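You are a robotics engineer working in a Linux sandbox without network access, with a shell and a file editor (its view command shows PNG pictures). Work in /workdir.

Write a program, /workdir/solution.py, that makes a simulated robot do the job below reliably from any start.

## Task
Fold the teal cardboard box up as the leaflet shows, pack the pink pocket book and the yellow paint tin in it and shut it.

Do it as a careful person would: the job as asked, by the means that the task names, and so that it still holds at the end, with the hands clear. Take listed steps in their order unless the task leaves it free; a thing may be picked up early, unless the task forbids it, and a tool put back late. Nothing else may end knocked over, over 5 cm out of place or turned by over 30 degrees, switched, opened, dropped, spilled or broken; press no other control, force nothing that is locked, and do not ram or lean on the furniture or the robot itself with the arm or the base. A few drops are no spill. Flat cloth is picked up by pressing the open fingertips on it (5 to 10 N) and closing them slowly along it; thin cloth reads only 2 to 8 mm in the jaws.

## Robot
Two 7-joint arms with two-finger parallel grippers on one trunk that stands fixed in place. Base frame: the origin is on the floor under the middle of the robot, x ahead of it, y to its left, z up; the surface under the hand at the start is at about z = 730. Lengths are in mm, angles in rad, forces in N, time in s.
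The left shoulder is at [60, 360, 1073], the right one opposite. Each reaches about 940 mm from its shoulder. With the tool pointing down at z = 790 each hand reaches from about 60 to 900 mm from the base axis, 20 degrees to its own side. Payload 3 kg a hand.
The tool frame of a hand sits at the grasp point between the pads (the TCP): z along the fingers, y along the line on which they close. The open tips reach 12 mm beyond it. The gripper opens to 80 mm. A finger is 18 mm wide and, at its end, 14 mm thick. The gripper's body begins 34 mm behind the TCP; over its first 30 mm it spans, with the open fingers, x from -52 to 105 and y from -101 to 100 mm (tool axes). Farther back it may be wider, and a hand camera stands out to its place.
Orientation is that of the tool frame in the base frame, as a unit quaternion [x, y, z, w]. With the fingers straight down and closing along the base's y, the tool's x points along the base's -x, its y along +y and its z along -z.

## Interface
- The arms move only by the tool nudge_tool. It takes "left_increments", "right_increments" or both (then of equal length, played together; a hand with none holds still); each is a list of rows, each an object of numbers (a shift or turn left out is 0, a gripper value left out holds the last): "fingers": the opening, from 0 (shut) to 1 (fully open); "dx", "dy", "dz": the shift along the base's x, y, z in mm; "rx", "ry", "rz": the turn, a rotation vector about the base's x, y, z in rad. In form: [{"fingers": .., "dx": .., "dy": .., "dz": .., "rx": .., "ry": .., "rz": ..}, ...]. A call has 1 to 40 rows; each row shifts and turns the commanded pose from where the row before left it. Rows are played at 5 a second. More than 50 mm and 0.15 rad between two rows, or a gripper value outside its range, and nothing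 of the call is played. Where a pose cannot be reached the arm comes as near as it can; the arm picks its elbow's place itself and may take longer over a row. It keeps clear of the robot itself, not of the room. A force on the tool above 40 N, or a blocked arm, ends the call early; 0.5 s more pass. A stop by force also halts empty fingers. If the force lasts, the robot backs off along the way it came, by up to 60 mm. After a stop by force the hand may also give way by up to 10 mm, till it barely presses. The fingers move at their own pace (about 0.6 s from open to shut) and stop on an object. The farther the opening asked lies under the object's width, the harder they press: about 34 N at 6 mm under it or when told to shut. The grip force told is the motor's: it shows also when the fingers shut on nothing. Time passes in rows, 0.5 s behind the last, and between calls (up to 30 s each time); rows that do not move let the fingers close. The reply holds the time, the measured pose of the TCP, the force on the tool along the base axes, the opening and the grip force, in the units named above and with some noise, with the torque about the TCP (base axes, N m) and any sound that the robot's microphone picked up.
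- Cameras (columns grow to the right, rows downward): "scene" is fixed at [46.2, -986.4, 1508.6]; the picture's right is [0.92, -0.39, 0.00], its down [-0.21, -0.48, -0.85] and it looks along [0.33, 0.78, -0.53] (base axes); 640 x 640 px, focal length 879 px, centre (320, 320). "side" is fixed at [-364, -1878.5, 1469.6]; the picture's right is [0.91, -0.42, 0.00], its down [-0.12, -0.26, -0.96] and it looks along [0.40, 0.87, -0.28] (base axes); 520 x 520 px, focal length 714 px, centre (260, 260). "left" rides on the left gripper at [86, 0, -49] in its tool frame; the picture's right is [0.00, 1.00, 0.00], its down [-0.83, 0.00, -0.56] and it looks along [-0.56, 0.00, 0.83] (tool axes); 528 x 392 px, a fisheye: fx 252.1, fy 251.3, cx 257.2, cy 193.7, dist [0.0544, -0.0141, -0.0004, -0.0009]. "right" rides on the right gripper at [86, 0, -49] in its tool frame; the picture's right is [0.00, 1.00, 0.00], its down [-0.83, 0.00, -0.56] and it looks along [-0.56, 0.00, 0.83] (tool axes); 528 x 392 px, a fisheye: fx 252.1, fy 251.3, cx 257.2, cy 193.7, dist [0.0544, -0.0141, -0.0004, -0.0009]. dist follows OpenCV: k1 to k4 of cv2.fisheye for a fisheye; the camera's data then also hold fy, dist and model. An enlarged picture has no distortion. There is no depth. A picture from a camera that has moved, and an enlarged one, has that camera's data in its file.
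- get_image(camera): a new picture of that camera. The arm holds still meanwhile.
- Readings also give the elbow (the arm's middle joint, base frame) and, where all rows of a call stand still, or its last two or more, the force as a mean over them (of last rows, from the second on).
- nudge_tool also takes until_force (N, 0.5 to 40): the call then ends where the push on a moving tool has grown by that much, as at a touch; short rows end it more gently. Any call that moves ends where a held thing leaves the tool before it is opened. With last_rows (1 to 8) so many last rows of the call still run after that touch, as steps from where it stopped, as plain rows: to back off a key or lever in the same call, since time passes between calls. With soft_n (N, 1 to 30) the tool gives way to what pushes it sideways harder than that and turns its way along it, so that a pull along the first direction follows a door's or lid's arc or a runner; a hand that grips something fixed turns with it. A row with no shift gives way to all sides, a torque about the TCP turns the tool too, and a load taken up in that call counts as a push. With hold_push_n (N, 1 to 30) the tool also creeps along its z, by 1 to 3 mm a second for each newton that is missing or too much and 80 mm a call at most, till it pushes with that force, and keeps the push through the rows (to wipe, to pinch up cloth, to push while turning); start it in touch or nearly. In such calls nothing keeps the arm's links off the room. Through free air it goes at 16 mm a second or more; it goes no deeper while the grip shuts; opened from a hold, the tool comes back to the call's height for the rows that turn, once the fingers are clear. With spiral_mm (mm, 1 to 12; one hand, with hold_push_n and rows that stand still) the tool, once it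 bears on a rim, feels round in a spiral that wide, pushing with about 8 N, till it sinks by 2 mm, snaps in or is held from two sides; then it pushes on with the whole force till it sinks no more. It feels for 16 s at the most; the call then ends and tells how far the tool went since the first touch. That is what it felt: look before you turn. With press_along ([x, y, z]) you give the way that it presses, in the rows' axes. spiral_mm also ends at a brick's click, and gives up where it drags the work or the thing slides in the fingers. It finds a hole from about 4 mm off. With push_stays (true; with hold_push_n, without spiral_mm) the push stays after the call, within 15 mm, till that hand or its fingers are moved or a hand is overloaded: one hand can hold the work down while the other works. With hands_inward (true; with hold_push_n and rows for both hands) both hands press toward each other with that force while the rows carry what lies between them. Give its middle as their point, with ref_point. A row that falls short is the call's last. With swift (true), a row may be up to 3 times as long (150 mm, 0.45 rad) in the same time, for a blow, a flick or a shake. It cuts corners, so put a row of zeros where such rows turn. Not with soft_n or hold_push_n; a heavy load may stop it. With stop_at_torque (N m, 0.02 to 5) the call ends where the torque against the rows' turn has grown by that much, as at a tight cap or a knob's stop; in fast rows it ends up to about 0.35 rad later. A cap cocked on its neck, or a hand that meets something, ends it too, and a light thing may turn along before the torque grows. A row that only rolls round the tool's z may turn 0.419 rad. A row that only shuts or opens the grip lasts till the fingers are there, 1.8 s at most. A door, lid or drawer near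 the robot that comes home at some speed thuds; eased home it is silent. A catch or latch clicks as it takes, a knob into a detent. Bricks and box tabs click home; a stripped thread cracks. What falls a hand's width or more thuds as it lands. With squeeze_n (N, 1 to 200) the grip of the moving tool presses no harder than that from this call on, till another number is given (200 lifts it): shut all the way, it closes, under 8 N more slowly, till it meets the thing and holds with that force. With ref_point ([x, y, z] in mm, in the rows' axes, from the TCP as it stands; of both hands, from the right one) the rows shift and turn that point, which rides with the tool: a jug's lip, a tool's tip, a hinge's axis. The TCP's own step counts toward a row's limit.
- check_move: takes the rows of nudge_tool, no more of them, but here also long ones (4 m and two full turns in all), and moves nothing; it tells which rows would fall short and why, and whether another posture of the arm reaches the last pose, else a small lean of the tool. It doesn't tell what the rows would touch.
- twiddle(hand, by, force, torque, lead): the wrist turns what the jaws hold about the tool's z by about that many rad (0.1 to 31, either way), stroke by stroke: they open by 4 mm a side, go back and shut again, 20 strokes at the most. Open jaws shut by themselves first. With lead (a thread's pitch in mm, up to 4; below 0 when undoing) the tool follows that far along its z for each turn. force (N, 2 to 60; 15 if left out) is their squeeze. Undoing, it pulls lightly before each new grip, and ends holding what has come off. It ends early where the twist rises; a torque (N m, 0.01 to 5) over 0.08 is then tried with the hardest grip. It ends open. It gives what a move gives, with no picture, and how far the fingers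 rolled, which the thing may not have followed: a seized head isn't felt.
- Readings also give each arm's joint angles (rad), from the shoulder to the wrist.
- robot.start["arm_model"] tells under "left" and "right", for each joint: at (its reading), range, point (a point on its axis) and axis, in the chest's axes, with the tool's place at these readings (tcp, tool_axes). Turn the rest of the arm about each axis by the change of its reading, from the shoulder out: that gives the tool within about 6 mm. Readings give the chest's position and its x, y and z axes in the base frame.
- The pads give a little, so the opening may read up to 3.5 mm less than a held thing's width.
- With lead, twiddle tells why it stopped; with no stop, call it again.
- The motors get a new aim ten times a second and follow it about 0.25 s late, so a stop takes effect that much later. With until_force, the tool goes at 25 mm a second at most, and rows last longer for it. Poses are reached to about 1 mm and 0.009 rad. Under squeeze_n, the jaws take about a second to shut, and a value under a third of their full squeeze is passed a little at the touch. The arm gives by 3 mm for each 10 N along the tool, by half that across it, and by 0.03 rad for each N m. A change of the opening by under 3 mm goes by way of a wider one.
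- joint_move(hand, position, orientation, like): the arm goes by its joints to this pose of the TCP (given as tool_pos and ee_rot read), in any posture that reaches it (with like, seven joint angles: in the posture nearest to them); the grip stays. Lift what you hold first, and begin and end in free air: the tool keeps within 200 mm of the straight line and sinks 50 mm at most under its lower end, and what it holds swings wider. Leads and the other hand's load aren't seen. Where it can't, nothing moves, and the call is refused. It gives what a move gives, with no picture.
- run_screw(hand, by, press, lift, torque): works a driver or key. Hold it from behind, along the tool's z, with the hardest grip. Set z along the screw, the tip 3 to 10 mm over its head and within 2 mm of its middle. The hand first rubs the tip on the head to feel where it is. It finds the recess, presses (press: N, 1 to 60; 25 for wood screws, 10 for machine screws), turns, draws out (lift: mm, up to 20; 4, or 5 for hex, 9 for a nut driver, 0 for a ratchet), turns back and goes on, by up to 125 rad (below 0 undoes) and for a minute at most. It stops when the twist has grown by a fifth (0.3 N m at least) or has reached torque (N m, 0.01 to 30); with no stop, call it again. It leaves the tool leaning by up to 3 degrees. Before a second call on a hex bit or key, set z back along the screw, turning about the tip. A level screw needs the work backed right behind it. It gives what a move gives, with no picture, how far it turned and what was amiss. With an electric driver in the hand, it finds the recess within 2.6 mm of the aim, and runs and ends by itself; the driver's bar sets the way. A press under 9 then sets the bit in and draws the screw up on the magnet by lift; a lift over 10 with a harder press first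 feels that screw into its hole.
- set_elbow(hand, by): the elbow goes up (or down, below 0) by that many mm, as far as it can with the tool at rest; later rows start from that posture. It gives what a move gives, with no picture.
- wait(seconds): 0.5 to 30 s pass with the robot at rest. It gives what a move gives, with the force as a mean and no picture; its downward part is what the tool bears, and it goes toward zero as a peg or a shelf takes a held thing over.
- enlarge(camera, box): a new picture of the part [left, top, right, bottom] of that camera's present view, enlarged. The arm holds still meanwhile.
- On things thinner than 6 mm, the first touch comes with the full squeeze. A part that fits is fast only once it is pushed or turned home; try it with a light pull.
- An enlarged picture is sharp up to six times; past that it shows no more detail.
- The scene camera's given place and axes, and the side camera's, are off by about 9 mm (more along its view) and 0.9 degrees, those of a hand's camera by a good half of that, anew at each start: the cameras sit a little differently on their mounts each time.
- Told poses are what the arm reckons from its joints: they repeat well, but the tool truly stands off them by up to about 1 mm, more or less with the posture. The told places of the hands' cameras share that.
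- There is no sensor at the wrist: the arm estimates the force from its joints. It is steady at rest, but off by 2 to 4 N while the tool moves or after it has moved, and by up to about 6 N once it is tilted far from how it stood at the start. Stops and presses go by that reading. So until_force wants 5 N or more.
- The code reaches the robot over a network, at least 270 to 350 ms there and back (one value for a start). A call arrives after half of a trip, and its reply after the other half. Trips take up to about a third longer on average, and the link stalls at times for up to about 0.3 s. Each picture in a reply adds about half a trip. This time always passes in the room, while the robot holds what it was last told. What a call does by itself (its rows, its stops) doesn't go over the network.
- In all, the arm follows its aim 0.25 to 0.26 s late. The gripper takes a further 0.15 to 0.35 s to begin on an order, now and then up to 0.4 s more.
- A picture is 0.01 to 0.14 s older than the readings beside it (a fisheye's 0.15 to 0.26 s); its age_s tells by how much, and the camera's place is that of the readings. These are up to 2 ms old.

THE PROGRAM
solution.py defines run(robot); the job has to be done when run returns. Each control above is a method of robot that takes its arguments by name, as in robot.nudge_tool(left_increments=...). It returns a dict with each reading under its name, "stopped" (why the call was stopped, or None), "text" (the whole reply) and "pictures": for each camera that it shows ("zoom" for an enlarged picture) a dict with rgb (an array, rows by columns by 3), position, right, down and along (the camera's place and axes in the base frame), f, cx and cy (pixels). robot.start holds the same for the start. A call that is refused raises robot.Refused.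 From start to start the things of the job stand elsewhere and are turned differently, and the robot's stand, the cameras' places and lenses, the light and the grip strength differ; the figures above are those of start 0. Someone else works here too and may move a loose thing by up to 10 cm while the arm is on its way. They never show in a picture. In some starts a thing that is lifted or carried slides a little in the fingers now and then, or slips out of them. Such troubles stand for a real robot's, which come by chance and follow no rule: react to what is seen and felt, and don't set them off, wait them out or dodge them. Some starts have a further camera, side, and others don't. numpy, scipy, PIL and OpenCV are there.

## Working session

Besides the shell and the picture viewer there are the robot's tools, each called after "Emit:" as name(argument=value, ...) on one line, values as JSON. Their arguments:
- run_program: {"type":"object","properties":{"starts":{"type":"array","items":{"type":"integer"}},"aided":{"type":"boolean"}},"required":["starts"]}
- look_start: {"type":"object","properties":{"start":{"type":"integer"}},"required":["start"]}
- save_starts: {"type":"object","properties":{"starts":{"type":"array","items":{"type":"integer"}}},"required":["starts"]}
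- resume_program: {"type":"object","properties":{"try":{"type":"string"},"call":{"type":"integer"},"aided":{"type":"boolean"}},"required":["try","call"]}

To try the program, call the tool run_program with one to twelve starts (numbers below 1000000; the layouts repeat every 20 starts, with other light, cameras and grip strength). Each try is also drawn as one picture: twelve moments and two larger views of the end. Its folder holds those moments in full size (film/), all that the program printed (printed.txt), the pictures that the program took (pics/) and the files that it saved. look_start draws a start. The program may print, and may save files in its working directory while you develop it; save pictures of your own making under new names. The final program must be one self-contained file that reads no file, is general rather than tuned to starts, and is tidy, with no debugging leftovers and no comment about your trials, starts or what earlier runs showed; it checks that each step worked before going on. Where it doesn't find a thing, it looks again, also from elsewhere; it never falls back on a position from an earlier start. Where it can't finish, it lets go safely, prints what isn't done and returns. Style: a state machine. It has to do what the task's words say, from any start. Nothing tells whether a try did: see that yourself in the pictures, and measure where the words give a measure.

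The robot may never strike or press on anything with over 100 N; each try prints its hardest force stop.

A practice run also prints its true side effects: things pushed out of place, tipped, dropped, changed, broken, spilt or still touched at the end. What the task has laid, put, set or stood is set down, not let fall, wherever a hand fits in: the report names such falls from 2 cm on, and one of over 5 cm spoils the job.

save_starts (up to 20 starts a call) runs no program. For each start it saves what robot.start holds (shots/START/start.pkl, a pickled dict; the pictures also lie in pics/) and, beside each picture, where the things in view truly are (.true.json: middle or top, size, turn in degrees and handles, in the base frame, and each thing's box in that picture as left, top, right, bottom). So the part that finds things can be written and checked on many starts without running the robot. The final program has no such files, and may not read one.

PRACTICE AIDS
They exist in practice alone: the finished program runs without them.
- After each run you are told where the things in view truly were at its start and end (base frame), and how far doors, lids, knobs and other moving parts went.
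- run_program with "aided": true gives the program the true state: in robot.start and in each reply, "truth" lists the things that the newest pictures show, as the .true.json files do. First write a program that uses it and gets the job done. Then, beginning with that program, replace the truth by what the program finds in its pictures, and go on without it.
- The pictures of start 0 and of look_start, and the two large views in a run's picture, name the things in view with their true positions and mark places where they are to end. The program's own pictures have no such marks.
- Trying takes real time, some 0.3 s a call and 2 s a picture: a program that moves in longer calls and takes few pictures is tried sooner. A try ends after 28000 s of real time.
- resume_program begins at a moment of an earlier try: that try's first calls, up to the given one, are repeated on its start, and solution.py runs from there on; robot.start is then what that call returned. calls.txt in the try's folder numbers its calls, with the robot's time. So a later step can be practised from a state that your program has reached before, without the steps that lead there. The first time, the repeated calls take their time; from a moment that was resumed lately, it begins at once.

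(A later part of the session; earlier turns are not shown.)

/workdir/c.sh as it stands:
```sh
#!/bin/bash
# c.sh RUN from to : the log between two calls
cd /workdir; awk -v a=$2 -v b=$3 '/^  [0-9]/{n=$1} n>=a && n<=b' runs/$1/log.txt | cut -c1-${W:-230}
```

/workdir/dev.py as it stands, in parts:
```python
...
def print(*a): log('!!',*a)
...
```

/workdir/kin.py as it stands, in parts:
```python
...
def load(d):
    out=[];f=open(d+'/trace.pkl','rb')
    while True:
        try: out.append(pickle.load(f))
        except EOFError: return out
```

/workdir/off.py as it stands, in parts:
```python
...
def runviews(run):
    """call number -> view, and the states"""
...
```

Emit:
run_program(starts=[34,26,22,23,35,38], aided=true)

```text
start 34: the program ran to its end; ended at 898 s after 378 calls; force stops 1, the hardest at 40 N; side effects: none; picture: runs/081_start34/film.png
truly, at the start (base frame, mm): teal cardboard box middle [379.0, -26.0, 731.0], turned 4.0 degrees; pink pocket book middle [283.0, 337.0, 740.0], turned 177.0 degrees; teal cardboard box inside top [379.0, -24.0, 733.0], turned 4.0 degrees; yellow paint tin middle [506.0, 461.0, 739.0], turned 80.0 degrees; teal cardboard box right side middle [485.0, -19.0, 731.0], turned to -0.0 degrees (shut 90.0, open 0.0); box leaflet middle [657.0, 140.0, 863.0], turned -76.0 degrees; teal cardboard box right back ear middle [478.0, 81.0, 731.0], turned to 0.0 degrees (shut 90.0, open 0.0); teal cardboard box right front ear middle [491.0, -121.0, 731.0], turned to -0.0 degrees (shut 90.0, open 0.0); teal cardboard box lid flap middle [362.0, 261.0, 731.0], turned to 0.0 degrees (shut 90.0, open 0.0); teal cardboard box back wall middle [373.0, 75.0, 731.0], turned to -0.0 degrees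 (shut 90.0, open 0.0); teal cardboard box front wall middle [386.0, -126.0, 731.0], turned to -0.0 degrees (shut 90.0, open 0.0); teal cardboard box right lid wing middle [462.0, 179.0, 731.0], turned to 0.0 degrees (shut 90.0, open 0.0); teal cardboard box wall top middle [387.0, -154.0, 731.0], turned to -0.0 degrees (shut 90.0, open 0.0); teal cardboard box inner wall middle [389.0, -180.0, 731.0], turned to 0.0 degrees (shut 90.0, open 0.0); teal cardboard box lid middle [367.0, 170.0, 731.0], turned to 0.0 degrees (shut 90.0, open 0.0); teal cardboard box left side middle [274.0, -32.0, 731.0], turned to -0.0 degrees (shut 90.0, open 0.0)
truly, at the end (base frame, mm): teal cardboard box middle [354.0, -55.0, 731.0], turned -1.0 degrees; pink pocket book middle [354.0, -86.0, 743.0], turned 180.0 degrees; teal cardboard box inside top [354.0, -54.0, 733.0], turned -1.0 degrees; yellow paint tin middle [352.0, -11.0, 742.0], turned -2.0 degrees; box leaflet middle [657.0, 140.0, 863.0], turned -76.0 degrees; teal cardboard box right front ear middle [405.0, -130.0, 756.0], turned to 89.6 degrees (shut 90.0, open 0.0); teal cardboard box wall top middle [352.0, -129.0, 780.0], turned to 87.5 degrees (shut 90.0, open 0.0); teal cardboard box right side middle [435.0, -57.0, 756.0], turned to 89.5 degrees (shut 90.0, open 0.0); teal cardboard box right lid wing middle [430.0, -52.0, 760.0], turned to 93.6 degrees (shut 90.0, open 0.0); teal cardboard box lid flap middle [353.0, -120.0, 757.0], turned to 86.0 degrees (shut 90.0, open 0.0); teal cardboard box front wall middle [352.0, -132.0, 756.0], turned to 89.4 degrees (shut 90.0, open 0.0); teal cardboard box inner wall middle [352.0, -125.0, 756.0], turned to 91.6 degrees (shut 90.0, open 0.0); teal cardboard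 box lid middle [354.0, -48.0, 778.0], turned to 93.6 degrees (shut 90.0, open 0.0); teal cardboard box right back ear middle [410.0, 17.0, 756.0], turned to 89.4 degrees (shut 90.0, open 0.0); teal cardboard box back wall middle [355.0, 22.0, 756.0], turned to 87.4 degrees (shut 90.0, open 0.0); teal cardboard box left front ear middle [300.0, -128.0, 756.0], turned to 89.6 degrees (shut 90.0, open 0.0)
truly, parts that move: teal cardboard box right side turns from 90 (shut) to 0 (open) degrees: -0 at the start, -0 to 143.8 on the way, 89.5 at the end; teal cardboard box right back ear turns from 90 (shut) to 0 (open) degrees: 0 at the start, -17 to 90 on the way, 89.4 at the end; teal cardboard box right front ear turns from 90 (shut) to 0 (open) degrees: -0 at the start, -16.7 to 90.1 on the way, 89.6 at the end; teal cardboard box lid flap turns from 90 (shut) to 0 (open) degrees: 0 at the start, 0 to 133.9 on the way, 86 at the end; teal cardboard box back wall turns from 90 (shut) to 0 (open) degrees: -0 at the start, -0.2 to 90.5 on the way, 87.4 at the end; teal cardboard box front wall turns from 90 (shut) to 0 (open) degrees: -0 at the start, -0.1 to 90.5 on the way, 89.4 at the end; teal cardboard box right lid wing turns from 90 (shut) to 0 (open) degrees: 0 at the start, 0 to 158.7 on the way, 93.6 at the end; teal cardboard box wall top turns from 90 (shut) to 0 (open) degrees: -0 at the start, -0 to 97.4 on the way, 87.5 at the end

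start 26: the program ran to its end; ended at 856 s after 334 calls; force stops 1, the hardest at 40 N; side effects: none; picture: runs/081_start26/film.png
truly, at the start (base frame, mm): teal cardboard box middle [429.0, -12.0, 731.0], turned 5.0 degrees; pink pocket book middle [390.0, 406.0, 740.0], turned 140.0 degrees; teal cardboard box inside top [429.0, -11.0, 733.0], turned 5.0 degrees; yellow paint tin middle [521.0, 395.0, 739.0], turned -83.0 degrees; teal cardboard box lid flap middle [404.0, 274.0, 731.0], turned to 0.0 degrees (shut 90.0, open 0.0); teal cardboard box right side middle [534.0, -3.0, 731.0], turned to -0.0 degrees (shut 90.0, open 0.0); teal cardboard box front wall middle [438.0, -113.0, 731.0], turned to -0.0 degrees (shut 90.0, open 0.0); teal cardboard box right front ear middle [543.0, -105.0, 731.0], turned to -0.0 degrees (shut 90.0, open 0.0); teal cardboard box wall top middle [440.0, -140.0, 731.0], turned to -0.0 degrees (shut 90.0, open 0.0); teal cardboard box inner wall middle [443.0, -167.0, 731.0], turned to 0.0 degrees (shut 90.0, open 0.0); teal cardboard box back wall middle [420.0, 88.0, 731.0], turned to -0.0 degrees (shut 90.0, open 0.0); teal cardboard box right back ear middle [525.0, 97.0, 731.0], turned to 0.0 degrees (shut 90.0, open 0.0); teal cardboard box left side middle [324.0, -22.0, 731.0], turned to -0.0 degrees (shut 90.0, open 0.0); teal cardboard box left front ear middle [333.0, -124.0, 731.0], turned to -0.0 degrees (shut 90.0, open 0.0); box leaflet middle [724.0, 101.0, 863.0], turned -90.0 degrees; teal cardboard box right lid wing middle [506.0, 195.0, 731.0], turned to 0.0 degrees (shut 90.0, open 0.0)
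truly, at the end (base frame, mm): teal cardboard box middle [364.0, -55.0, 731.0], turned 0.0 degrees; pink pocket book middle [361.0, -83.0, 743.0], turned -180.0 degrees; teal cardboard box inside top [364.0, -54.0, 733.0], turned 0.0 degrees; yellow paint tin middle [363.0, -10.0, 742.0], turned -180.0 degrees; teal cardboard box wall top middle [364.0, -129.0, 780.0], turned to 89.0 degrees (shut 90.0, open 0.0); teal cardboard box right lid wing middle [440.0, -51.0, 760.0], turned to 93.7 degrees (shut 90.0, open 0.0); teal cardboard box right side middle [446.0, -55.0, 756.0], turned to 89.5 degrees (shut 90.0, open 0.0); teal cardboard box lid flap middle [364.0, -121.0, 758.0], turned to 86.2 degrees (shut 90.0, open 0.0); teal cardboard box front wall middle [364.0, -132.0, 756.0], turned to 89.4 degrees (shut 90.0, open 0.0); teal cardboard box inner wall middle [364.0, -125.0, 756.0], turned to 90.2 degrees (shut 90.0, open 0.0); teal cardboard box lid middle [364.0, -48.0, 778.0], turned to 93.4 degrees (shut 90.0, open 0.0); teal cardboard box right back ear middle [418.0, 18.0, 756.0], turned to 89.4 degrees (shut 90.0, open 0.0); teal cardboard box back wall middle [364.0, 22.0, 756.0], turned to 87.4 degrees (shut 90.0, open 0.0); teal cardboard box left front ear middle [312.0, -129.0, 756.0], turned to 89.6 degrees (shut 90.0, open 0.0); box leaflet middle [724.0, 101.0, 863.0], turned -90.0 degrees; teal cardboard box left back ear middle [309.0, 18.0, 756.0], turned to 89.4 degrees (shut 90.0, open 0.0)
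truly, parts that move: teal cardboard box lid flap turns from 90 (shut) to 0 (open) degrees: 0 at the start, 0 to 139.4 on the way, 86.2 at the end; teal cardboard box right side turns from 90 (shut) to 0 (open) degrees: -0 at the start, -0 to 144.2 on the way, 89.5 at the end; teal cardboard box front wall turns from 90 (shut) to 0 (open) degrees: -0 at the start, -0 to 90.5 on the way, 89.4 at the end; teal cardboard box right front ear turns from 90 (shut) to 0 (open) degrees: -0 at the start, -17.7 to 90.2 on the way, 89.6 at the end; teal cardboard box wall top turns from 90 (shut) to 0 (open) degrees: -0 at the start, -0 to 98.2 on the way, 89 at the end; teal cardboard box inner wall turns from 90 (shut) to 0 (open) degrees: 0 at the start, 0 to 107.9 on the way, 90.2 at the end; teal cardboard box back wall turns from 90 (shut) to 0 (open) degrees: -0 at the start, -0.7 to 90.5 on the way, 87.4 at the end; teal cardboard box right back ear turns from 90 (shut) to 0 (open) degrees: 0 at the start, -18.1 to 90.1 on the way, 89.4 at the end

start 22: the program ran to its end; ended at 787 s after 317 calls; force stops 0; side effects: none; picture: runs/081_start22/film.png
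truly, at the start (base frame, mm): teal cardboard box middle [547.0, 41.0, 731.0], turned 148.0 degrees; pink pocket book middle [461.0, 437.0, 740.0], turned 124.0 degrees; teal cardboard box inside top [546.0, 39.0, 733.0], turned 148.0 degrees; yellow paint tin middle [500.0, 274.0, 739.0], turned 35.0 degrees; teal cardboard box back wall middle [493.0, -44.0, 731.0], turned to -0.0 degrees (shut 90.0, open 0.0); teal cardboard box lid middle [442.0, -125.0, 731.0], turned to 0.0 degrees (shut 90.0, open 0.0); teal cardboard box right back ear middle [404.0, 13.0, 731.0], turned to 0.0 degrees (shut 90.0, open 0.0); teal cardboard box left back ear middle [582.0, -101.0, 731.0], turned to 0.0 degrees (shut 90.0, open 0.0); teal cardboard box right lid wing middle [360.0, -76.0, 731.0], turned to 0.0 degrees (shut 90.0, open 0.0); teal cardboard box left lid wing middle [521.0, -179.0, 731.0], turned to 0.0 degrees (shut 90.0, open 0.0); teal cardboard box right front ear middle [513.0, 184.0, 731.0], turned to -0.0 degrees (shut 90.0, open 0.0); teal cardboard box right side middle [458.0, 97.0, 731.0], turned to 0.0 degrees (shut 90.0, open 0.0); teal cardboard box left side middle [636.0, -16.0, 731.0], turned to -0.0 degrees (shut 90.0, open 0.0); teal cardboard box lid flap middle [393.0, -202.0, 731.0], turned to 0.0 degrees (shut 90.0, open 0.0); teal cardboard box inner wall middle [631.0, 171.0, 731.0], turned to 0.0 degrees (shut 90.0, open 0.0); teal cardboard box front wall middle [601.0, 126.0, 731.0], turned to -0.0 degrees (shut 90.0, open 0.0)
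truly, at the end (base frame, mm): teal cardboard box middle [491.0, 54.0, 731.0], turned -180.0 degrees; pink pocket book middle [491.0, 82.0, 743.0], turned -179.0 degrees; teal cardboard box inside top [491.0, 52.0, 733.0], turned -180.0 degrees; yellow paint tin middle [494.0, 8.0, 742.0], turned 0.0 degrees; teal cardboard box wall top middle [490.0, 127.0, 780.0], turned to 86.7 degrees (shut 90.0, open 0.0); teal cardboard box front wall middle [490.0, 131.0, 756.0], turned to 89.4 degrees (shut 90.0, open 0.0); teal cardboard box inner wall middle [490.0, 124.0, 756.0], turned to 92.4 degrees (shut 90.0, open 0.0); teal cardboard box lid flap middle [491.0, 119.0, 756.0], turned to 85.7 degrees (shut 90.0, open 0.0); teal cardboard box right front ear middle [438.0, 127.0, 756.0], turned to 89.6 degrees (shut 90.0, open 0.0); teal cardboard box lid middle [491.0, 47.0, 777.0], turned to 94.0 degrees (shut 90.0, open 0.0); teal cardboard box left front ear middle [543.0, 128.0, 756.0], turned to 89.6 degrees (shut 90.0, open 0.0); teal cardboard box right lid wing middle [415.0, 49.0, 759.0], turned to 91.7 degrees (shut 90.0, open 0.0); teal cardboard box left lid wing middle [567.0, 50.0, 759.0], turned to 93.9 degrees (shut 90.0, open 0.0); teal cardboard box back wall middle [492.0, -24.0, 756.0], turned to 87.7 degrees (shut 90.0, open 0.0); teal cardboard box right side middle [409.0, 53.0, 756.0], turned to 89.5 degrees (shut 90.0, open 0.0); teal cardboard box left side middle [573.0, 55.0, 756.0], turned to 89.5 degrees (shut 90.0, open 0.0)
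truly, parts that move: teal cardboard box back wall turns from 90 (shut) to 0 (open) degrees: -0 at the start, -0.3 to 90.5 on the way, 87.7 at the end; teal cardboard box lid turns from 90 (shut) to 0 (open) degrees: 0 at the start, -1 to 94 on the way, 94 at the end; teal cardboard box right back ear turns from 90 (shut) to 0 (open) degrees: 0 at the start, -14.7 to 90 on the way, 89.4 at the end; teal cardboard box left back ear turns from 90 (shut) to 0 (open) degrees: 0 at the start, -18.8 to 90 on the way, 89.4 at the end; teal cardboard box right lid wing turns from 90 (shut) to 0 (open) degrees: 0 at the start, 0 to 156 on the way, 91.7 at the end; teal cardboard box left lid wing turns from 90 (shut) to 0 (open) degrees: 0 at the start, 0 to 159.2 on the way, 93.9 at the end; teal cardboard box right front ear turns from 90 (shut) to 0 (open) degrees: -0 at the start, -14.4 to 90 on the way, 89.6 at the end; teal cardboard box right side turns from 90 (shut) to 0 (open) degrees: 0 at the start, 0 to 143.1 on the way, 89.5 at the end

start 23: the program ran to its end; ended at 762 s after 304 calls; force stops 0; side effects: none; picture: runs/081_start23/film.png
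truly, at the start (base frame, mm): teal cardboard box middle [470.0, 57.0, 731.0], turned -166.0 degrees; pink pocket book middle [351.0, 377.0, 740.0], turned 121.0 degrees; teal cardboard box inside top [470.0, 56.0, 733.0], turned -166.0 degrees; yellow paint tin middle [537.0, 371.0, 739.0], turned 111.0 degrees; teal cardboard box right side middle [367.0, 32.0, 731.0], turned to -0.0 degrees (shut 90.0, open 0.0); teal cardboard box right front ear middle [343.0, 132.0, 731.0], turned to -0.0 degrees (shut 90.0, open 0.0); teal cardboard box front wall middle [446.0, 155.0, 731.0], turned to -0.0 degrees (shut 90.0, open 0.0); teal cardboard box right back ear middle [391.0, -65.0, 731.0], turned to 0.0 degrees (shut 90.0, open 0.0); teal cardboard box back wall middle [493.0, -41.0, 731.0], turned to -0.0 degrees (shut 90.0, open 0.0); teal cardboard box wall top middle [439.0, 182.0, 731.0], turned to -0.0 degrees (shut 90.0, open 0.0); teal cardboard box inner wall middle [433.0, 208.0, 731.0], turned to 0.0 degrees (shut 90.0, open 0.0); teal cardboard box left side middle [572.0, 82.0, 731.0], turned to -0.0 degrees (shut 90.0, open 0.0); teal cardboard box left front ear middle [548.0, 182.0, 731.0], turned to -0.0 degrees (shut 90.0, open 0.0); teal cardboard box left back ear middle [596.0, -15.0, 731.0], turned to 0.0 degrees (shut 90.0, open 0.0); teal cardboard box right lid wing middle [424.0, -159.0, 731.0], turned to 0.0 degrees (shut 90.0, open 0.0); teal cardboard box lid middle [516.0, -134.0, 731.0], turned to 0.0 degrees (shut 90.0, open 0.0)
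truly, at the end (base frame, mm): teal cardboard box middle [414.0, 51.0, 731.0], turned 179.0 degrees; pink pocket book middle [416.0, 82.0, 743.0], turned 178.0 degrees; teal cardboard box inside top [414.0, 50.0, 733.0], turned 179.0 degrees; yellow paint tin middle [415.0, 9.0, 742.0], turned 179.0 degrees; teal cardboard box wall top middle [416.0, 125.0, 780.0], turned to 88.1 degrees (shut 90.0, open 0.0); teal cardboard box left front ear middle [468.0, 124.0, 756.0], turned to 89.6 degrees (shut 90.0, open 0.0); teal cardboard box front wall middle [416.0, 128.0, 756.0], turned to 89.4 degrees (shut 90.0, open 0.0); teal cardboard box inner wall middle [416.0, 121.0, 756.0], turned to 91.0 degrees (shut 90.0, open 0.0); teal cardboard box lid flap middle [416.0, 117.0, 755.0], turned to 86.1 degrees (shut 90.0, open 0.0); teal cardboard box lid middle [414.0, 45.0, 777.0], turned to 93.7 degrees (shut 90.0, open 0.0); teal cardboard box left lid wing middle [490.0, 46.0, 759.0], turned to 93.9 degrees (shut 90.0, open 0.0); teal cardboard box left side middle [496.0, 49.0, 756.0], turned to 89.5 degrees (shut 90.0, open 0.0); teal cardboard box left back ear middle [467.0, -23.0, 756.0], turned to 89.4 degrees (shut 90.0, open 0.0); teal cardboard box right front ear middle [364.0, 126.0, 756.0], turned to 89.6 degrees (shut 90.0, open 0.0); teal cardboard box back wall middle [412.0, -26.0, 756.0], turned to 88.1 degrees (shut 90.0, open 0.0); teal cardboard box right lid wing middle [338.0, 49.0, 759.0], turned to 91.2 degrees (shut 90.0, open 0.0)
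truly, parts that move: teal cardboard box right side turns from 90 (shut) to 0 (open) degrees: -0 at the start, -0 to 142.8 on the way, 89.5 at the end; teal cardboard box right front ear turns from 90 (shut) to 0 (open) degrees: -0 at the start, -13.7 to 90 on the way, 89.6 at the end; teal cardboard box front wall turns from 90 (shut) to 0 (open) degrees: -0 at the start, -0 to 90.5 on the way, 89.4 at the end; teal cardboard box right back ear turns from 90 (shut) to 0 (open) degrees: 0 at the start, -13.9 to 90.1 on the way, 89.4 at the end; teal cardboard box back wall turns from 90 (shut) to 0 (open) degrees: -0 at the start, -0.8 to 90.6 on the way, 88.1 at the end; teal cardboard box wall top turns from 90 (shut) to 0 (open) degrees: -0 at the start, -0 to 98 on the way, 88.1 at the end; teal cardboard box inner wall turns from 90 (shut) to 0 (open) degrees: 0 at the start, 0 to 106.2 on the way, 91 at the end; teal cardboard box left side turns from 90 (shut) to 0 (open) degrees: -0 at the start, -0 to 144.3 on the way, 89.5 at the end

start 35: the program ran to its end; ended at 725 s after 289 calls; force stops 0; side effects: none; picture: runs/081_start35/film.png
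truly, at the start (base frame, mm): teal cardboard box middle [454.0, 91.0, 731.0], turned -168.0 degrees; pink pocket book middle [503.0, 390.0, 740.0], turned -37.0 degrees; teal cardboard box inside top [455.0, 89.0, 733.0], turned -168.0 degrees; yellow paint tin middle [690.0, 389.0, 739.0], turned -134.0 degrees; teal cardboard box back wall middle [476.0, -8.0, 731.0], turned to -0.0 degrees (shut 90.0, open 0.0); teal cardboard box inner wall middle [421.0, 242.0, 731.0], turned to 0.0 degrees (shut 90.0, open 0.0); teal cardboard box left front ear middle [535.0, 214.0, 731.0], turned to -0.0 degrees (shut 90.0, open 0.0); teal cardboard box left back ear middle [579.0, 16.0, 731.0], turned to 0.0 degrees (shut 90.0, open 0.0); teal cardboard box wall top middle [427.0, 216.0, 731.0], turned to -0.0 degrees (shut 90.0, open 0.0); teal cardboard box left side middle [557.0, 114.0, 731.0], turned to -0.0 degrees (shut 90.0, open 0.0); teal cardboard box right back ear middle [373.0, -30.0, 731.0], turned to 0.0 degrees (shut 90.0, open 0.0); teal cardboard box lid middle [496.0, -101.0, 731.0], turned to 0.0 degrees (shut 90.0, open 0.0); teal cardboard box right side middle [351.0, 68.0, 731.0], turned to 0.0 degrees (shut 90.0, open 0.0); teal cardboard box left lid wing middle [590.0, -83.0, 731.0], turned to 0.0 degrees (shut 90.0, open 0.0); teal cardboard box front wall middle [433.0, 189.0, 731.0], turned to -0.0 degrees (shut 90.0, open 0.0); teal cardboard box right lid wing middle [404.0, -124.0, 731.0], turned to 0.0 degrees (shut 90.0, open 0.0)
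truly, at the end (base frame, mm): teal cardboard box middle [482.0, 57.0, 731.0], turned -180.0 degrees; pink pocket book middle [484.0, 84.0, 743.0], turned 0.0 degrees; yellow paint tin middle [484.0, 10.0, 742.0], turned 180.0 degrees; teal cardboard box wall top middle [481.0, 130.0, 780.0], turned to 86.2 degrees (shut 90.0, open 0.0); teal cardboard box front wall middle [481.0, 133.0, 756.0], turned to 89.4 degrees (shut 90.0, open 0.0); teal cardboard box inner wall middle [481.0, 126.0, 756.0], turned to 93.0 degrees (shut 90.0, open 0.0); teal cardboard box lid flap middle [481.0, 122.0, 755.0], turned to 86.1 degrees (shut 90.0, open 0.0); teal cardboard box left front ear middle [534.0, 130.0, 756.0], turned to 89.6 degrees (shut 90.0, open 0.0); teal cardboard box lid middle [482.0, 50.0, 777.0], turned to 93.8 degrees (shut 90.0, open 0.0); teal cardboard box right front ear middle [429.0, 130.0, 756.0], turned to 89.6 degrees (shut 90.0, open 0.0); teal cardboard box left lid wing middle [557.0, 53.0, 759.0], turned to 94.0 degrees (shut 90.0, open 0.0); teal cardboard box left side middle [563.0, 57.0, 756.0], turned to 89.5 degrees (shut 90.0, open 0.0); teal cardboard box right lid wing middle [405.0, 52.0, 759.0], turned to 91.4 degrees (shut 90.0, open 0.0); teal cardboard box back wall middle [482.0, -21.0, 756.0], turned to 88.1 degrees (shut 90.0, open 0.0); teal cardboard box right side middle [400.0, 57.0, 756.0], turned to 89.5 degrees (shut 90.0, open 0.0); teal cardboard box left back ear middle [536.0, -17.0, 756.0], turned to 89.4 degrees (shut 90.0, open 0.0)
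truly, parts that move: teal cardboard box back wall turns from 90 (shut) to 0 (open) degrees: -0 at the start, -0.2 to 90.5 on the way, 88.1 at the end; teal cardboard box inner wall turns from 90 (shut) to 0 (open) degrees: 0 at the start, -0.6 to 108.2 on the way, 93 at the end; teal cardboard box left front ear turns from 90 (shut) to 0 (open) degrees: -0 at the start, -18 to 91.3 on the way, 89.6 at the end; teal cardboard box left back ear turns from 90 (shut) to 0 (open) degrees: 0 at the start, -18.3 to 90 on the way, 89.4 at the end; teal cardboard box wall top turns from 90 (shut) to 0 (open) degrees: -0 at the start, -0 to 98.2 on the way, 86.2 at the end; teal cardboard box left side turns from 90 (shut) to 0 (open) degrees: -0 at the start, -0 to 144.3 on the way, 89.5 at the end; teal cardboard box right back ear turns from 90 (shut) to 0 (open) degrees: 0 at the start, -14.2 to 90 on the way, 89.4 at the end; teal cardboard box lid turns from 90 (shut) to 0 (open) degrees: 0 at the start, -1 to 93.8 on the way, 93.8 at the end

start 38: the program ran to its end; ended at 604 s after 245 calls; force stops 1, the hardest at 40 N; side effects: none; picture: runs/081_start38/film.png
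truly, at the start (base frame, mm): teal cardboard box middle [411.0, -1.0, 731.0], turned 20.0 degrees; pink pocket book middle [339.0, 469.0, 740.0], turned -156.0 degrees; teal cardboard box inside top [410.0, 0.0, 733.0], turned 20.0 degrees; yellow paint tin middle [547.0, 434.0, 739.0], turned 108.0 degrees; box leaflet middle [712.0, 35.0, 863.0], turned -82.0 degrees; teal cardboard box right side middle [511.0, 34.0, 731.0], turned to -0.0 degrees (shut 90.0, open 0.0); teal cardboard box right lid wing middle [434.0, 218.0, 731.0], turned to 0.0 degrees (shut 90.0, open 0.0); teal cardboard box lid flap middle [315.0, 269.0, 731.0], turned to 0.0 degrees (shut 90.0, open 0.0); teal cardboard box right front ear middle [545.0, -63.0, 731.0], turned to -0.0 degrees (shut 90.0, open 0.0); teal cardboard box right back ear middle [477.0, 128.0, 731.0], turned to 0.0 degrees (shut 90.0, open 0.0); teal cardboard box front wall middle [445.0, -96.0, 731.0], turned to -0.0 degrees (shut 90.0, open 0.0); teal cardboard box lid middle [345.0, 184.0, 731.0], turned to 0.0 degrees (shut 90.0, open 0.0); teal cardboard box wall top middle [454.0, -122.0, 731.0], turned to -0.0 degrees (shut 90.0, open 0.0); teal cardboard box back wall middle [377.0, 94.0, 731.0], turned to -0.0 degrees (shut 90.0, open 0.0); teal cardboard box inner wall middle [463.0, -148.0, 731.0], turned to 0.0 degrees (shut 90.0, open 0.0); teal cardboard box left side middle [311.0, -37.0, 731.0], turned to 0.0 degrees (shut 90.0, open 0.0)
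truly, at the end (base frame, mm): teal cardboard box middle [377.0, -141.0, 732.0], turned 1.0 degrees; pink pocket book middle [339.0, 469.0, 740.0], turned -156.0 degrees; teal cardboard box inside top [377.0, -140.0, 733.0], turned 1.0 degrees; yellow paint tin middle [547.0, 434.0, 739.0], turned 108.0 degrees; teal cardboard box right side middle [459.0, -140.0, 756.0], turned to 89.0 degrees (shut 90.0, open 0.0); teal cardboard box right front ear middle [430.0, -214.0, 756.0], turned to 89.6 degrees (shut 90.0, open 0.0); teal cardboard box wall top middle [378.0, -215.0, 780.0], turned to 87.2 degrees (shut 90.0, open 0.0); teal cardboard box right back ear middle [431.0, -64.0, 756.0], turned to 83.1 degrees (shut 90.0, open 0.0); teal cardboard box right lid wing middle [449.0, 59.0, 750.0], turned to 94.2 degrees (shut 90.0, open 0.0); teal cardboard box lid flap middle [372.0, 129.0, 751.0], turned to 80.5 degrees (shut 90.0, open 0.0); teal cardboard box inner wall middle [378.0, -211.0, 756.0], turned to 91.9 degrees (shut 90.0, open 0.0); teal cardboard box front wall middle [378.0, -218.0, 756.0], turned to 89.4 degrees (shut 90.0, open 0.0); teal cardboard box lid middle [374.0, 55.0, 731.0], turned to 0.0 degrees (shut 90.0, open 0.0); teal cardboard box left front ear middle [325.0, -216.0, 756.0], turned to 89.6 degrees (shut 90.0, open 0.0); teal cardboard box back wall middle [375.0, -41.0, 732.0], turned to -0.0 degrees (shut 90.0, open 0.0); teal cardboard box left back ear middle [320.0, -66.0, 756.0], turned to 83.8 degrees (shut 90.0, open 0.0)
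truly, parts that move: teal cardboard box right side turns from 90 (shut) to 0 (open) degrees: -0 at the start, -0 to 144.7 on the way, 89 at the end; teal cardboard box right lid wing turns from 90 (shut) to 0 (open) degrees: 0 at the start, 0 to 159.6 on the way, 94.2 at the end; teal cardboard box lid flap turns from 90 (shut) to 0 (open) degrees: 0 at the start, 0 to 135.8 on the way, 80.5 at the end; teal cardboard box right front ear turns from 90 (shut) to 0 (open) degrees: -0 at the start, -19.1 to 90.2 on the way, 89.6 at the end; teal cardboard box right back ear turns from 90 (shut) to 0 (open) degrees: 0 at the start, -19.4 to 84.3 on the way, 83.1 at the end; teal cardboard box front wall turns from 90 (shut) to 0 (open) degrees: -0 at the start, -0 to 90.5 on the way, 89.4 at the end; teal cardboard box lid turns from 90 (shut) to 0 (open) degrees: 0 at the start, -0.2 to 0.2 on the way, 0 at the end; teal cardboard box wall top turns from 90 (shut) to 0 (open) degrees: -0 at the start, -0 to 97.6 on the way, 87.2 at the end
```

```bash
cd /workdir && ./s.sh 081
```

```text
#### 081_start22 317 787.0: 0SURVEY>x548,y39,ya147 12FINDtin(-168,-173,68) 16SLIDEtin 21FINDtin(-128,-249,68) 28PLACE->x504,y28,ya172 40PLACE->x489,ya178 51SIDE->sN41 66SIDE+>sF78 81SIDE->sN86 94SIDE+>sF86 107EAR+->85 118EAR++>84 128EAR-+>87 140EAR-->85 151ROLL{left}{cc}>fr90 175LATCH 184PLACE-154>y145 195WING->93 211WING+>94 226FLAP>fl75 243PLACE054>x490,y50 254FINDbook(-28,-387,-57) 258SLIDEbook 262FINDbook(-28,-355,-57) 265CARRYbook{touch} 275FINDbook(-1,-32,-0) 278FINDtin(86,-267,36) 280CARRYtin{touch} 289FINDtin(-0,43,-0) 295SHUT>ba87,li92,fl78(-7.7),eFb84(-5.0) !! The box is folded, packed and shut.
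#### 081_start23 304 762.1: 0SURVEY>x470,y58,ya-166 12PLACE->x416,y12,ya-174 24PLACE->x410 34SIDE->sN38(-6.8) 49SIDE+>sN38(-6.6),sF78 64SIDE->sN86 77SIDE+>sF86 90EAR+->85 101EAR++>86 111EAR-+>86 123EAR-->85 134ROLL{left}{cc}>fr90,x404 159LATCH 168PLACE-154>x416,y141 179WING->96,x410 196WING+>94 212FLAP>fl78 229PLACE054>x413,y49 240FINDbook(-71,-326,-58) 244SLIDEbook 248FINDbook(-40,-327,-57) 251CARRYbook{touch} 261FINDbook(1,-31,-0) 264FINDtin(116,-324,-67) 266CARRYtin{touch} 275FINDtin(2,42,1) 281SHUT>ba85,li94,fl80(-6.3),wN97(+5.9),y54(+3.2) !! The box is folded, packed and shut.
#### 081_start26 334 856.0: 0SURVEY>x429,y-11 12PLACE->x356,y-28,ya-2 23SIDE->sN55(+7.7) 39SIDE+>sN55(+8.0),sF78 54SIDE->sN87 67SIDE+>sF85 80EAR+->86 91EAR++>eFb89(+4.5) 101EAR-+>86 113EAR-->85 124ROLL{left}{left}{cc}>fr90,eFb89(+4.8) 151LATCH>eFb89(+4.7) 160PLACE-154>x364,y-140 171WING->97,x358 188WING+>94 204FLAP>fl63(-14.8),wN98(+4.2) 221FLAP>fl64(-19.1),wN99(+4.7) 233FLAP>fl84,wN98(+4.4) 245PLACE054>x363,y-51(+2.8) 257FINDbook(29,460,-40) 261CARRYbook{40N} !! Could not carry the pocket book: it is not between the fingers>y-51(+2.8) 271FINDbook(59,538,-32) 274SLIDEbook 278FINDbook(59,462,-36) 281CARRYbook{touch} 291FINDbook(-6,-30,0) 294FINDtin(161,446,-83) 296CARRYtin{touch} 305FINDtin(-2,45,-0)>y-51(+2.7) 311SHUT>ba82(-5.6),li97,wN97(+5.9),eFb85(-4.3),y-59(-3.9) !! The box is folded, packed and shut.
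#### 081_start34 378 897.7: 0SURVEY>x380,y-24 12PLACE->x356 23SIDE->sN50(+8.3) 38PLACE+>sN46(+4.7),x332 48SIDE+>sN47(+5.1),sF79 64PLACE0>sN42,x360 75SIDE->sN87 90SIDE+>sF85 104EAR+->85 115EAR++>eFb90(+5.7) 125EAR-+>85 137EAR-->86,eFb89(+4.5) 148ROLL{left}{left}{cc}>fr90 177LATCH 186PLACE-154{40N}>y-138 198WING->96,x354 215PLACE+154>x334,y-151 226WING+>92 243PLACE0154>x359 254FLAP>fl80 269PLACE054>y-53 281FINDbook(-78,389,-3) 285SLIDEbook 290FINDbook(22,358,-2) 293CARRYbook{touch} 303FINDbook(-2,-33,1) 306FINDtin(147,517,81) 308SLIDEtin 312FINDtin(108,461,80) 315CARRYtin{left} !! Could not carry the paint tin: it slipped out of the fingers 326FINDtin(91,403,54) 330SLIDEtin 332FINDtin(161,446,53) 334SLIDEtin 338FINDtin(105,462,55) 341CARRYtin{touch} 350FINDtin(-5,43,-1) 356SHUT>ba80(-7.1),li100(+6.6),fl80(-6.2),wN96(+4.1),eFb84(-5.3),y-60(-4.9) !! The box is folded, packed and shut.
#### 081_start35 289 725.0: 0SURVEY>x454,y91,ya-168 12PLACE->x487,y27,ya-179 24SIDE->sN46 39SIDE+>sF78 54SIDE->sN85 67SIDE+>sF85 80EAR+->84 91EAR++>86 101EAR-+>86 113EAR-->86 124ROLL{left}{left}{left}{left}{cc}>fr90 154LATCH 163PLACE-154>x489,y144 174WING->96,x483 190WING+>94 205FLAP>fl76 222PLACE054>y50 233FINDbook(23,-338,-37) 237CARRYbook{touch} 247FINDbook(2,-31,-0) 250FINDtin(211,-337,46) 252CARRYtin{touch} 261FINDtin(0,42,-0) 267SHUT>ba90,li92,fl79(-7.3),eNb85(-4.2) !! The box is folded, packed and shut.
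#### 081_start38 245 603.5: 0SURVEY>x411,ya20 12PLACE->x382,y-28,ya1 23SIDE->sN52(+8.7),eNf-5(-5.3) 39SIDE+>sN52(+8.8),eNf-5(-5.3),sF79 54SIDE- !! stray 800>sN87 67SIDE+>sF86 81EAR+->84 92EAR++>87 102EAR-+>86 114EAR-->85 125ROLL{40N}{left}{cc}>fr90,y-24 152LATCH 161PLACE-154>x391,y-143 172WING->96,x385 189WING+>94 204FLAP>fl54(-22.9) 221FLAP>fl56(-24.3),wN99(+4.5) 233FLAP>fl57(-23.6),wN98(+4.1) 245FLAP halted
```

```bash
cd /workdir && W=260 ./c.sh 081_start26 256 282; sed -n 256,272p runs/081_start26/calls.txt | cut -c1-200; ls runs/081_start26 runs/081_start26/pics | head -120 | tr '\n' ' '
```

```text
  258 JM left [1.8 0.4 -1.3 2.4 0.7 0.7 -1.6] dq 0.07 t640 |
  259 f[332 -225 400] e[2.2 0.3 0.1] F[0 0 -1] w80 |
  260 b[440 373 152] e[0.4 0.1 0.6] F[-1 -2 2] w80 |
   spot [388.6 409.6 730. ] in box [ 29.2 460.1   0. ] yaw -40.1 ('err', array([-1.4,  3.6]), 0.4, 0)
== 261 t=650 CARRY ['pocket book']
  262 b[388 410 80] e[-0.5 0.4 1.9] F[0 0 1] w80 |
  264 b[392 407 31] e[1. 0.2 11.2] F[0 -2 2] w50 | ## stopped in row 11 (left hand): the force on the tool passed its limit at 40 N (the readings are from after the stop); the commanded pose is now the measured one
  265 f[330 -225 400] e[-0.4 -0.2 -0.5] F[2 -1 -1] w80 b[391 407 20] e[-0.3 -0.1 0. ] F[-1 -1 2] w0 |
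!! Could not carry the pocket book: it is not between the fingers. Looking again.
== 265 t=661 INSPECT 
  266 b[391 407 20] e[-0.3 -0.1 0. ] F[-1 -1 2] w22 |
  267 b[390 406 80] e[-0.9 -0.3 0.1] F[0 -1 1] w22 |
  268 b[490 150 170] e[-0.4 0.2 0.5] F[0 -1 0] w80 |
  269 f[489 -149 170] e[-0.8 1.2 0.4] F[0 -1 0] w80 b[489 150 170] e[-0.7 0.5 0.3] F[0 -1 1] w80 |
    fit 8 share 0.70 moved 1.4 (0.2s)
    fit 8 share 0.69 moved 0.6 (0.2s)
   seen fr=89.5 to=88.0 in=91.0 fl=84.9(+2.0) sN=89.0 eNf=89.5 eNb=85.7 wN=95.4(+1.5) sF=89.0 eFf=89.5 eFb=85.0 wF=92.9 x=363.0 y=-50.6(+2.8) ya=0.3 elb 177.0 -345.0
== 271 t=671 FIND ['pocket book']
  272 f[330 -224 400] e[-0.2 0.9 -0.3] F[2 0 -1] w80 |
  273 b[440 373 152] e[0.3 0.3 0.7] F[0 -2 2] w80 |
   spot [419.7 487.3 730. ] in box [ 59.1 537.7   0. ] yaw -31.6 ('err', array([-1.3,  6.3]), -0.4, 0)
== 274 t=682 SLIDE ['pocket book']
  275 b[405 488 80] e[0.7 0.6 0.7] F[0 -1 1] w80 |
  277 b[406 484 35] e[0. 0.4 4.6] F[-2 -1 10] w6 |
  278 b[406 411 34] e[0.9 1.9 4.1] F[1 4 8] w7 |
== 278 t=696 FIND ['pocket book']
  279 b[406 410 81] e[0.2 0.4 1.4] F[0 -1 0] w7 |
  280 b[440 373 152] e[0.3 0.2 1.2] F[-1 -1 -1] w80 |
   spot [419.9 411.3 730. ] in box [ 58.9 461.7   0. ] yaw -36.2 ('err', array([-0.1,  4.3]), 0.1, 0)
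== 281 t=700 CARRY ['pocket book']
  282 b[419 412 79] e[-0.6 0.9 0.9] F[-1 -1 2] w80 |
256 634.3 s get_image
257 634.9 s get_image
258 640.4 s joint_move
259 644.0 s nudge_tool
260 650.1 s nudge_tool
261 650.4 s get_image
262 655.3 s nudge_tool
263 655.7 s get_image
264 659.1 s nudge_tool
265 661.2 s nudge_tool
266 663.3 s nudge_tool
267 665.2 s nudge_tool
268 667.7 s nudge_tool
269 671.2 s nudge_tool
270 671.5 s get_image
271 672.1 s get_image
272 676.2 s nudge_tool
runs/081_start26: calls.txt film film.png log.txt pics printed.txt solution.py states.pkl trace.pkl  runs/081_start26/pics: 000_left.json 000_left.png 000_right.json 000_right.png 000_scene.json 000_scene.png 000_side.json 000_side.png 002_right.json 002_right.png 003_left.json 003_left.png 006_right.json 006_right.png 007_left.json 007_left.png 009_right.json 009_right.png 010_left.json 010_left.png 013_right.json 013_right.png 014_left.json 014_left.png 019_right.json 019_right.png 020_left.json 020_left.png 028_right.json 028_right.png 029_left.json 029_left.png 034_right.json 034_right.png 035_left.json 035_left.png 049_right.json 049_right.png 050_left.json 050_left.png 053_right.json 053_right.png 054_left.json 054_left.png 070_right.json 070_right.png 071_left.json 071_left.png 073_right.json 073_right.png 074_left.json 074_left.png 086_right.json 086_right.png 087_left.json 087_left.png 089_right.json 089_right.png 090_left.json 090_left.png 102_right.json 102_right.png 103_left.json 103_left.png 106_right.json 106_right.png 107_left.json 107_left.png 115_right.json 115_right.png 116_left.json 116_left.png 118_right.json 118_right.png 119_left.json 119_left.png 127_right.json 127_right.png 128_left.json 128_left.png 132_right.json 132_right.png 133_left.json 133_left.png 141_right.json 141_right.png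 142_left.json 142_left.png 145_right.json 145_right.png 146_left.json 146_left.png 153_right.json 153_right.png 154_left.json 154_left.png 159_right.json 159_right.png 160_left.json 160_left.png 183_right.json 183_right.png 184_left.json 184_left.png 188_right.json 188_right.png 189_left.json 189_left.png 
```

```bash
cd /workdir && W=260 ./c.sh 081_start38 203 234; ls runs/081_start38/pics | tail -30 | tr '\n' ' '; cat off.py
```

```text
  205 JM left [0. 0.1 0.4 2.5 -0.1 0.6 -1.1] dq 0.01 t497 |
  206 JM right [-0.6 0.2 1. 2.5 -0.2 0.6 -0.9] dq 0.03 t499 |
  207 f[-11 143 83] e[-0.5 -0.6 -0.4] F[-1 0 2] w40 b[23 328 77] e[0.4 0.3 0.6] F[1 1 0] w5 |
    fit 3 share 0.49 moved 2.3 (0.1s)
  210 f[-10 143 16] e[3.1 0. 11.8] F[2 -5 33] w40 |
  211 f[-10 143 16] e[3.1 0.1 11.8] F[1 -5 33] w40 b[24 328 14] e[0.6 0.2 2.4] F[-2 1 7] w5 |
  212 f[-10 143 16] e[3.1 0.1 11.8] F[2 -5 33] w40 b[23 322 15] e[0.3 3.4 0.5] F[1 9 1] w4 |
  213 f[-10 143 16] e[3. 0.1 11.8] F[2 -5 33] w40 b[23 308 43] e[-0.1 2.7 0.8] F[0 9 3] w4 | fl=48
  214 f[-10 143 16] e[3. 0.1 11.8] F[2 -5 33] w40 b[23 327 29] e[-0.2 0.3 0.4] F[1 -2 1] w5 | fl=22
  215 f[-10 144 16] e[3. 0.2 11.8] F[1 -5 34] w40 b[23 264 37] e[0.2 0.5 0.5] F[-2 4 1] w5 | fl=132
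  216 f[-10 144 16] e[3. 0.2 11.8] F[2 -5 33] w40 |
  217 f[-10 144 16] e[3. 0.3 11.8] F[2 -5 33] w40 b[23 315 66] e[0. 0.7 0.2] F[0 0 -1] w5 | fl=78
== 217 t=532 INSPECT 
  218 f[366 0 80] e[-0.6 -0. -0.4] F[-1 0 0] w40 b[401 172 80] e[0.3 0.2 0.4] F[0 -1 -1] w5 | x=381
  219 f[489 -150 171] e[-1.1 0.1 0.6] F[1 -1 1] w80 b[491 150 170] e[0.8 0.2 0. ] F[-1 -1 -1] w80 |
    fit 8 share 0.57 moved 2.4 (0.2s)
    fit 8 share 0.58 moved 3.0 (0.2s)
   seen fr=89.5 to=88.0 in=91.0 fl=54.5(-22.9) sN=89.0 eNf=89.5 eNb=84.9 wN=97.9(+3.8) sF=89.0 eFf=89.5 eFb=83.8 wF=92.2(-2.0) x=380.6 y=-143.8(-0.9) ya=1.2 elb 341.0 -351.0
== 221 t=538 FLAP 
  222 JM left [0. 0.1 0.4 2.5 -0.1 0.6 -1.1] dq 0.02 t542 |
  223 f[-10 144 83] e[-0.4 0. -0.4] F[-1 -1 2] w40 b[23 328 76] e[-0.2 0.2 0.3] F[0 0 0] w6 |
    fit 3 share 0.43 moved 2.9 (0.1s)
  226 f[-10 144 16] e[3. 0.2 11.7] F[1 -7 30] w40 |
  227 f[-10 144 16] e[2.9 0.3 11.7] F[1 -6 30] w40 b[23 265 36] e[-0.2 0.4 0.1] F[-1 4 1] w5 | y=-142 fl=136
  228 f[-10 144 16] e[2.9 0.3 11.7] F[1 -6 30] w40 |
  229 f[-10 144 16] e[2.8 0.4 11.7] F[1 -5 29] w40 b[23 315 65] e[-0.2 0.7 -0.6] F[1 0 -1] w6 | fl=80
== 229 t=565 INSPECT 
  230 f[365 -1 81] e[0.2 -0.2 0.7] F[1 0 2] w40 b[398 172 80] e[0.6 0.8 0.4] F[1 0 -1] w6 | x=379
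  231 f[489 -150 171] e[-0.7 -0.3 0.7] F[1 0 3] w80 b[490 150 170] e[0.2 0.5 0.5] F[-1 1 -2] w80 |
    fit 8 share 0.58 moved 3.1 (0.2s)
    fit 8 share 0.58 moved 1.8 (0.2s)
   seen fr=89.5 to=88.0 in=91.0 fl=55.9(-24.3) sN=89.0 eNf=89.5 eNb=84.1 wN=98.6(+4.5) sF=89.0 eFf=89.5 eFb=82.6 wF=92.6(-1.6) x=378.9 y=-143.2(-1.3) ya=1.2 elb 330.0 -353.0
== 233 t=570 FLAP 
  234 JM left [-0. 0.1 0.4 2.5 -0.1 0.6 -1.1] dq 0.02 t574 |
230_left.json 230_left.png 242_right.json 242_right.png 243_left.json 243_left.png 247_right.json 247_right.png 248_left.json 248_left.png 261_right.json 261_right.png 262_left.json 262_left.png 265_right.json 265_right.png 266_left.json 266_left.png 274_right.json 274_right.png 275_left.json 275_left.png 278_right.json 278_right.png 279_left.json 279_left.png 287_right.json 287_right.png 288_left.json 288_left.png """offline helpers"""
import pickle,glob,time,sys,os
sys.path.insert(0,"/workdir")
from PIL import Image
for f in('a_head','b_box','c_view','d_room'): exec(compile(open('/workdir/p/%s.py'%f).read(),f,'exec'))
np.set_printoptions(precision=2,suppress=True,linewidth=200)
Pose=namedtuple('Pose','place axes width')
def mkview(h,pic,r,mount=np.zeros(6)):
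    return View(h,pic,Pose(vec(*r[h+'_tool_pos']),Rotation.from_quat(r[h+'_ee_rot']).as_matrix(),r[h+'_width']),mount)
def truebox(T):
    T={k.replace('teal cardboard box','').strip() or 'box':v for k,v in T.items()}
    b=T['box'];M={'left side':(-81.5,0),'right side':(81.5,0),'front wall':(0,-76.6),'back wall':(0,76.7)}
    if abs(T.get('back wall',{}).get('now',9))<2:
        M['lid']=(0,124.6)
        if abs(T.get('lid',{}).get('now',9))<2: M['lid flap']=(0,267.6)
    if abs(T.get('front wall',{}).get('now',9))<1: M['wall top']=(0,-124.6);M['inner wall']=(0,-131.3)
    a=np.array([0j]+[complex(*M[k]) for k in M if k in T]);q=np.array([complex(*b['centre'][:2])]+[complex(*T[k]['pivot'][:2]) for k in M if k in T])
    e=np.sum((q-q.mean())*np.conj(a-a.mean()))+3000*np.exp(1j*np.radians(b['yaw']));e/=abs(e);o=q.mean()-e*a.mean()
    st={'x':o.real,'y':o.imag,'yaw':np.degrees(np.angle(e))};m=1 if e.real>0 else -1
    N={'front wall':'front','wall top':'top','inner wall':'inner','back wall':'back','lid':'lid','lid flap':'flap'}
    for w,s in(('left',-m),('right',m)): N.update({w+' side':('side',s),w+' front ear':('ear',s,-1),w+' back ear':('ear',s,1),w+' lid wing':('wing',s)})
    for k,n in N.items():
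        if k in T: st[n]=T[k]['now']
    return st
def draw(views,box,outs,name='tmp/a.png',cols=3,k=1.2):
    ims=[]
    for v,o in zip(views,outs):
        im=cv2.resize(np.clip(v.picture['rgb']*1.4,0,255).astype('u1'),None,fx=k,fy=k,interpolation=cv2.INTER_CUBIC)
        e=o.errors(box.frames())
        for t,n,x in zip(o.targets,o.normals,e):
            a=(t+.5)*k-.5;cv2.line(im,tuple((a*16).astype(int)),tuple(((a+n*x*10)*16).astype(int)),(255,0,0) if abs(x)>1.2 else (255,255,0),1,cv2.LINE_AA,4)
        ims.append(im)
    while len(ims)%cols: ims.append(ims[0]*0)
    Image.fromarray(np.vstack([np.hstack(ims[i:i+cols]) for i in range(0,len(ims),cols)])).save('/workdir/'+name)
import json,kin
def runviews(run):
    """call number -> view, and the states"""
    d='/workdir/runs/'+run;V={};r={};T={};S=[]
    f=open(d+'/states.pkl','rb')
    try:
        while True: S.append(pickle.load(f))
    except EOFError: pass
    M=S[-1][1][2]['mounts'];r=dict(S[0][1][2]['readings'])
    files=sorted(glob.glob(d+'/pics/*_left.png')+glob.glob(d+'/pics/*_right.png'));tr=kin.load(d)
    k=sum(1 for n,a,x in tr if n=='get_image' and a['camera'] in('left','right'));files=files[len(files)-k:]
    for n,a,x in tr:
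        r={**r,**x};T={**T,**{t['name']:t for t in x.get('truth',[])}}
        if n=='get_image' and a['camera'] in('left','right'):
            def mk(f=files.pop(0),h=a['camera'],r=r,T=T):
                p={k:np.array(v) if isinstance(v,list) else v for k,v in json.load(open(f[:-3]+'json')).items()};p['rgb']=np.array(Image.open(f).convert('RGB'))
                v=mkview(h,p,r,M[h]);v.T=T;v.file=f;return v
            V[x['n']]=mk
    return V,S
```

```bash
cd /workdir && cat > tmp/t20.py <<'E'
from off import *
V,S=runviews('081_start26')
print([k for k in V if k>255])
ims=[]
for n in (261,263,270,271,274):
    v=V[n]();t=v.T['pink pocket book'];print(n,v.file[-14:],t['centre'],t['yaw']);ims.append(v.picture['rgb'])
V,S=runviews('081_start38')
for n in (220,221):
    ims.append(V[n]().picture['rgb'])
ims=[ims[i] for i in (1,4,5,6)]
Image.fromarray(np.vstack([np.hstack(ims[:2]),np.hstack(ims[2:])])).save('tmp/a.png')
for n,a,x in kin.load('runs/081_start26'):
    if 260<=x['n']<=274:
        t=[t for t in x.get('truth',[]) if 'book' in t['name']]
        print(x['n'],n,x['clock'],t and (t[0]['centre'],t[0]['yaw']))
E
PYTHONPATH=. python3 tmp/t20.py
```

```text
Traceback (most recent call last):
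  File "/workdir/tmp/t20.py", line 1, in <module>
    from off import *
  File "/workdir/off.py", line 5, in <module>
    for f in('a_head','b_box','c_view','d_room'): exec(compile(open('/workdir/p/%s.py'%f).read(),f,'exec'))
                                                  ~~~~^^^^^^^^^^^^^^^^^^^^^^^^^^^^^^^^^^^^^^^^^^^^^^^^^^^^^
  File "a_head", line 13, in <module>
    if abs(T.get('back wall',{}).get('now',9))<2:
    ^^^^^^
ModuleNotFoundError: No module named 'cv2'
```

View /workdir/tmp/a.png

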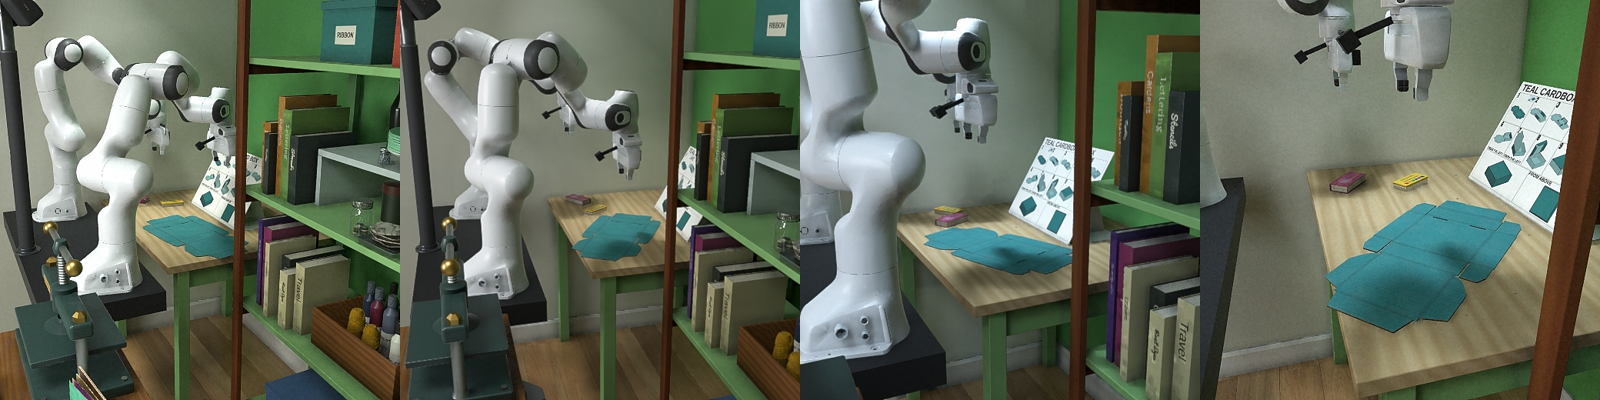

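```bash
cd /workdir && sed -i "s/x\['clock'\]/x.get('clock')/" tmp/t20.py && python3 tmp/t20.py | tail -16
```

```text
274 s/319_left.png [421.0, 481.0, 740.0] 149.0
260 nudge_tool 650.1 ([390.0, 406.0, 740.0], 140.0)
261 get_image None ([390.0, 406.0, 740.0], 140.0)
262 nudge_tool 655.3 ([390.0, 406.0, 740.0], 140.0)
263 get_image None ([390.0, 406.0, 740.0], 140.0)
264 nudge_tool 659.1 ([416.0, 471.0, 740.0], 145.0)
265 nudge_tool 661.2 ([421.0, 481.0, 740.0], 149.0)
266 nudge_tool 663.3 ([421.0, 481.0, 740.0], 149.0)
267 nudge_tool 665.2 ([421.0, 481.0, 740.0], 149.0)
268 nudge_tool 667.7 ([421.0, 481.0, 740.0], 149.0)
269 nudge_tool 671.2 ([421.0, 481.0, 740.0], 149.0)
270 get_image None ([421.0, 481.0, 740.0], 149.0)
271 get_image None ([421.0, 481.0, 740.0], 149.0)
272 nudge_tool 676.2 ([421.0, 481.0, 740.0], 149.0)
273 nudge_tool 682.2 ([421.0, 481.0, 740.0], 149.0)
274 get_image None ([421.0, 481.0, 740.0], 149.0)
```

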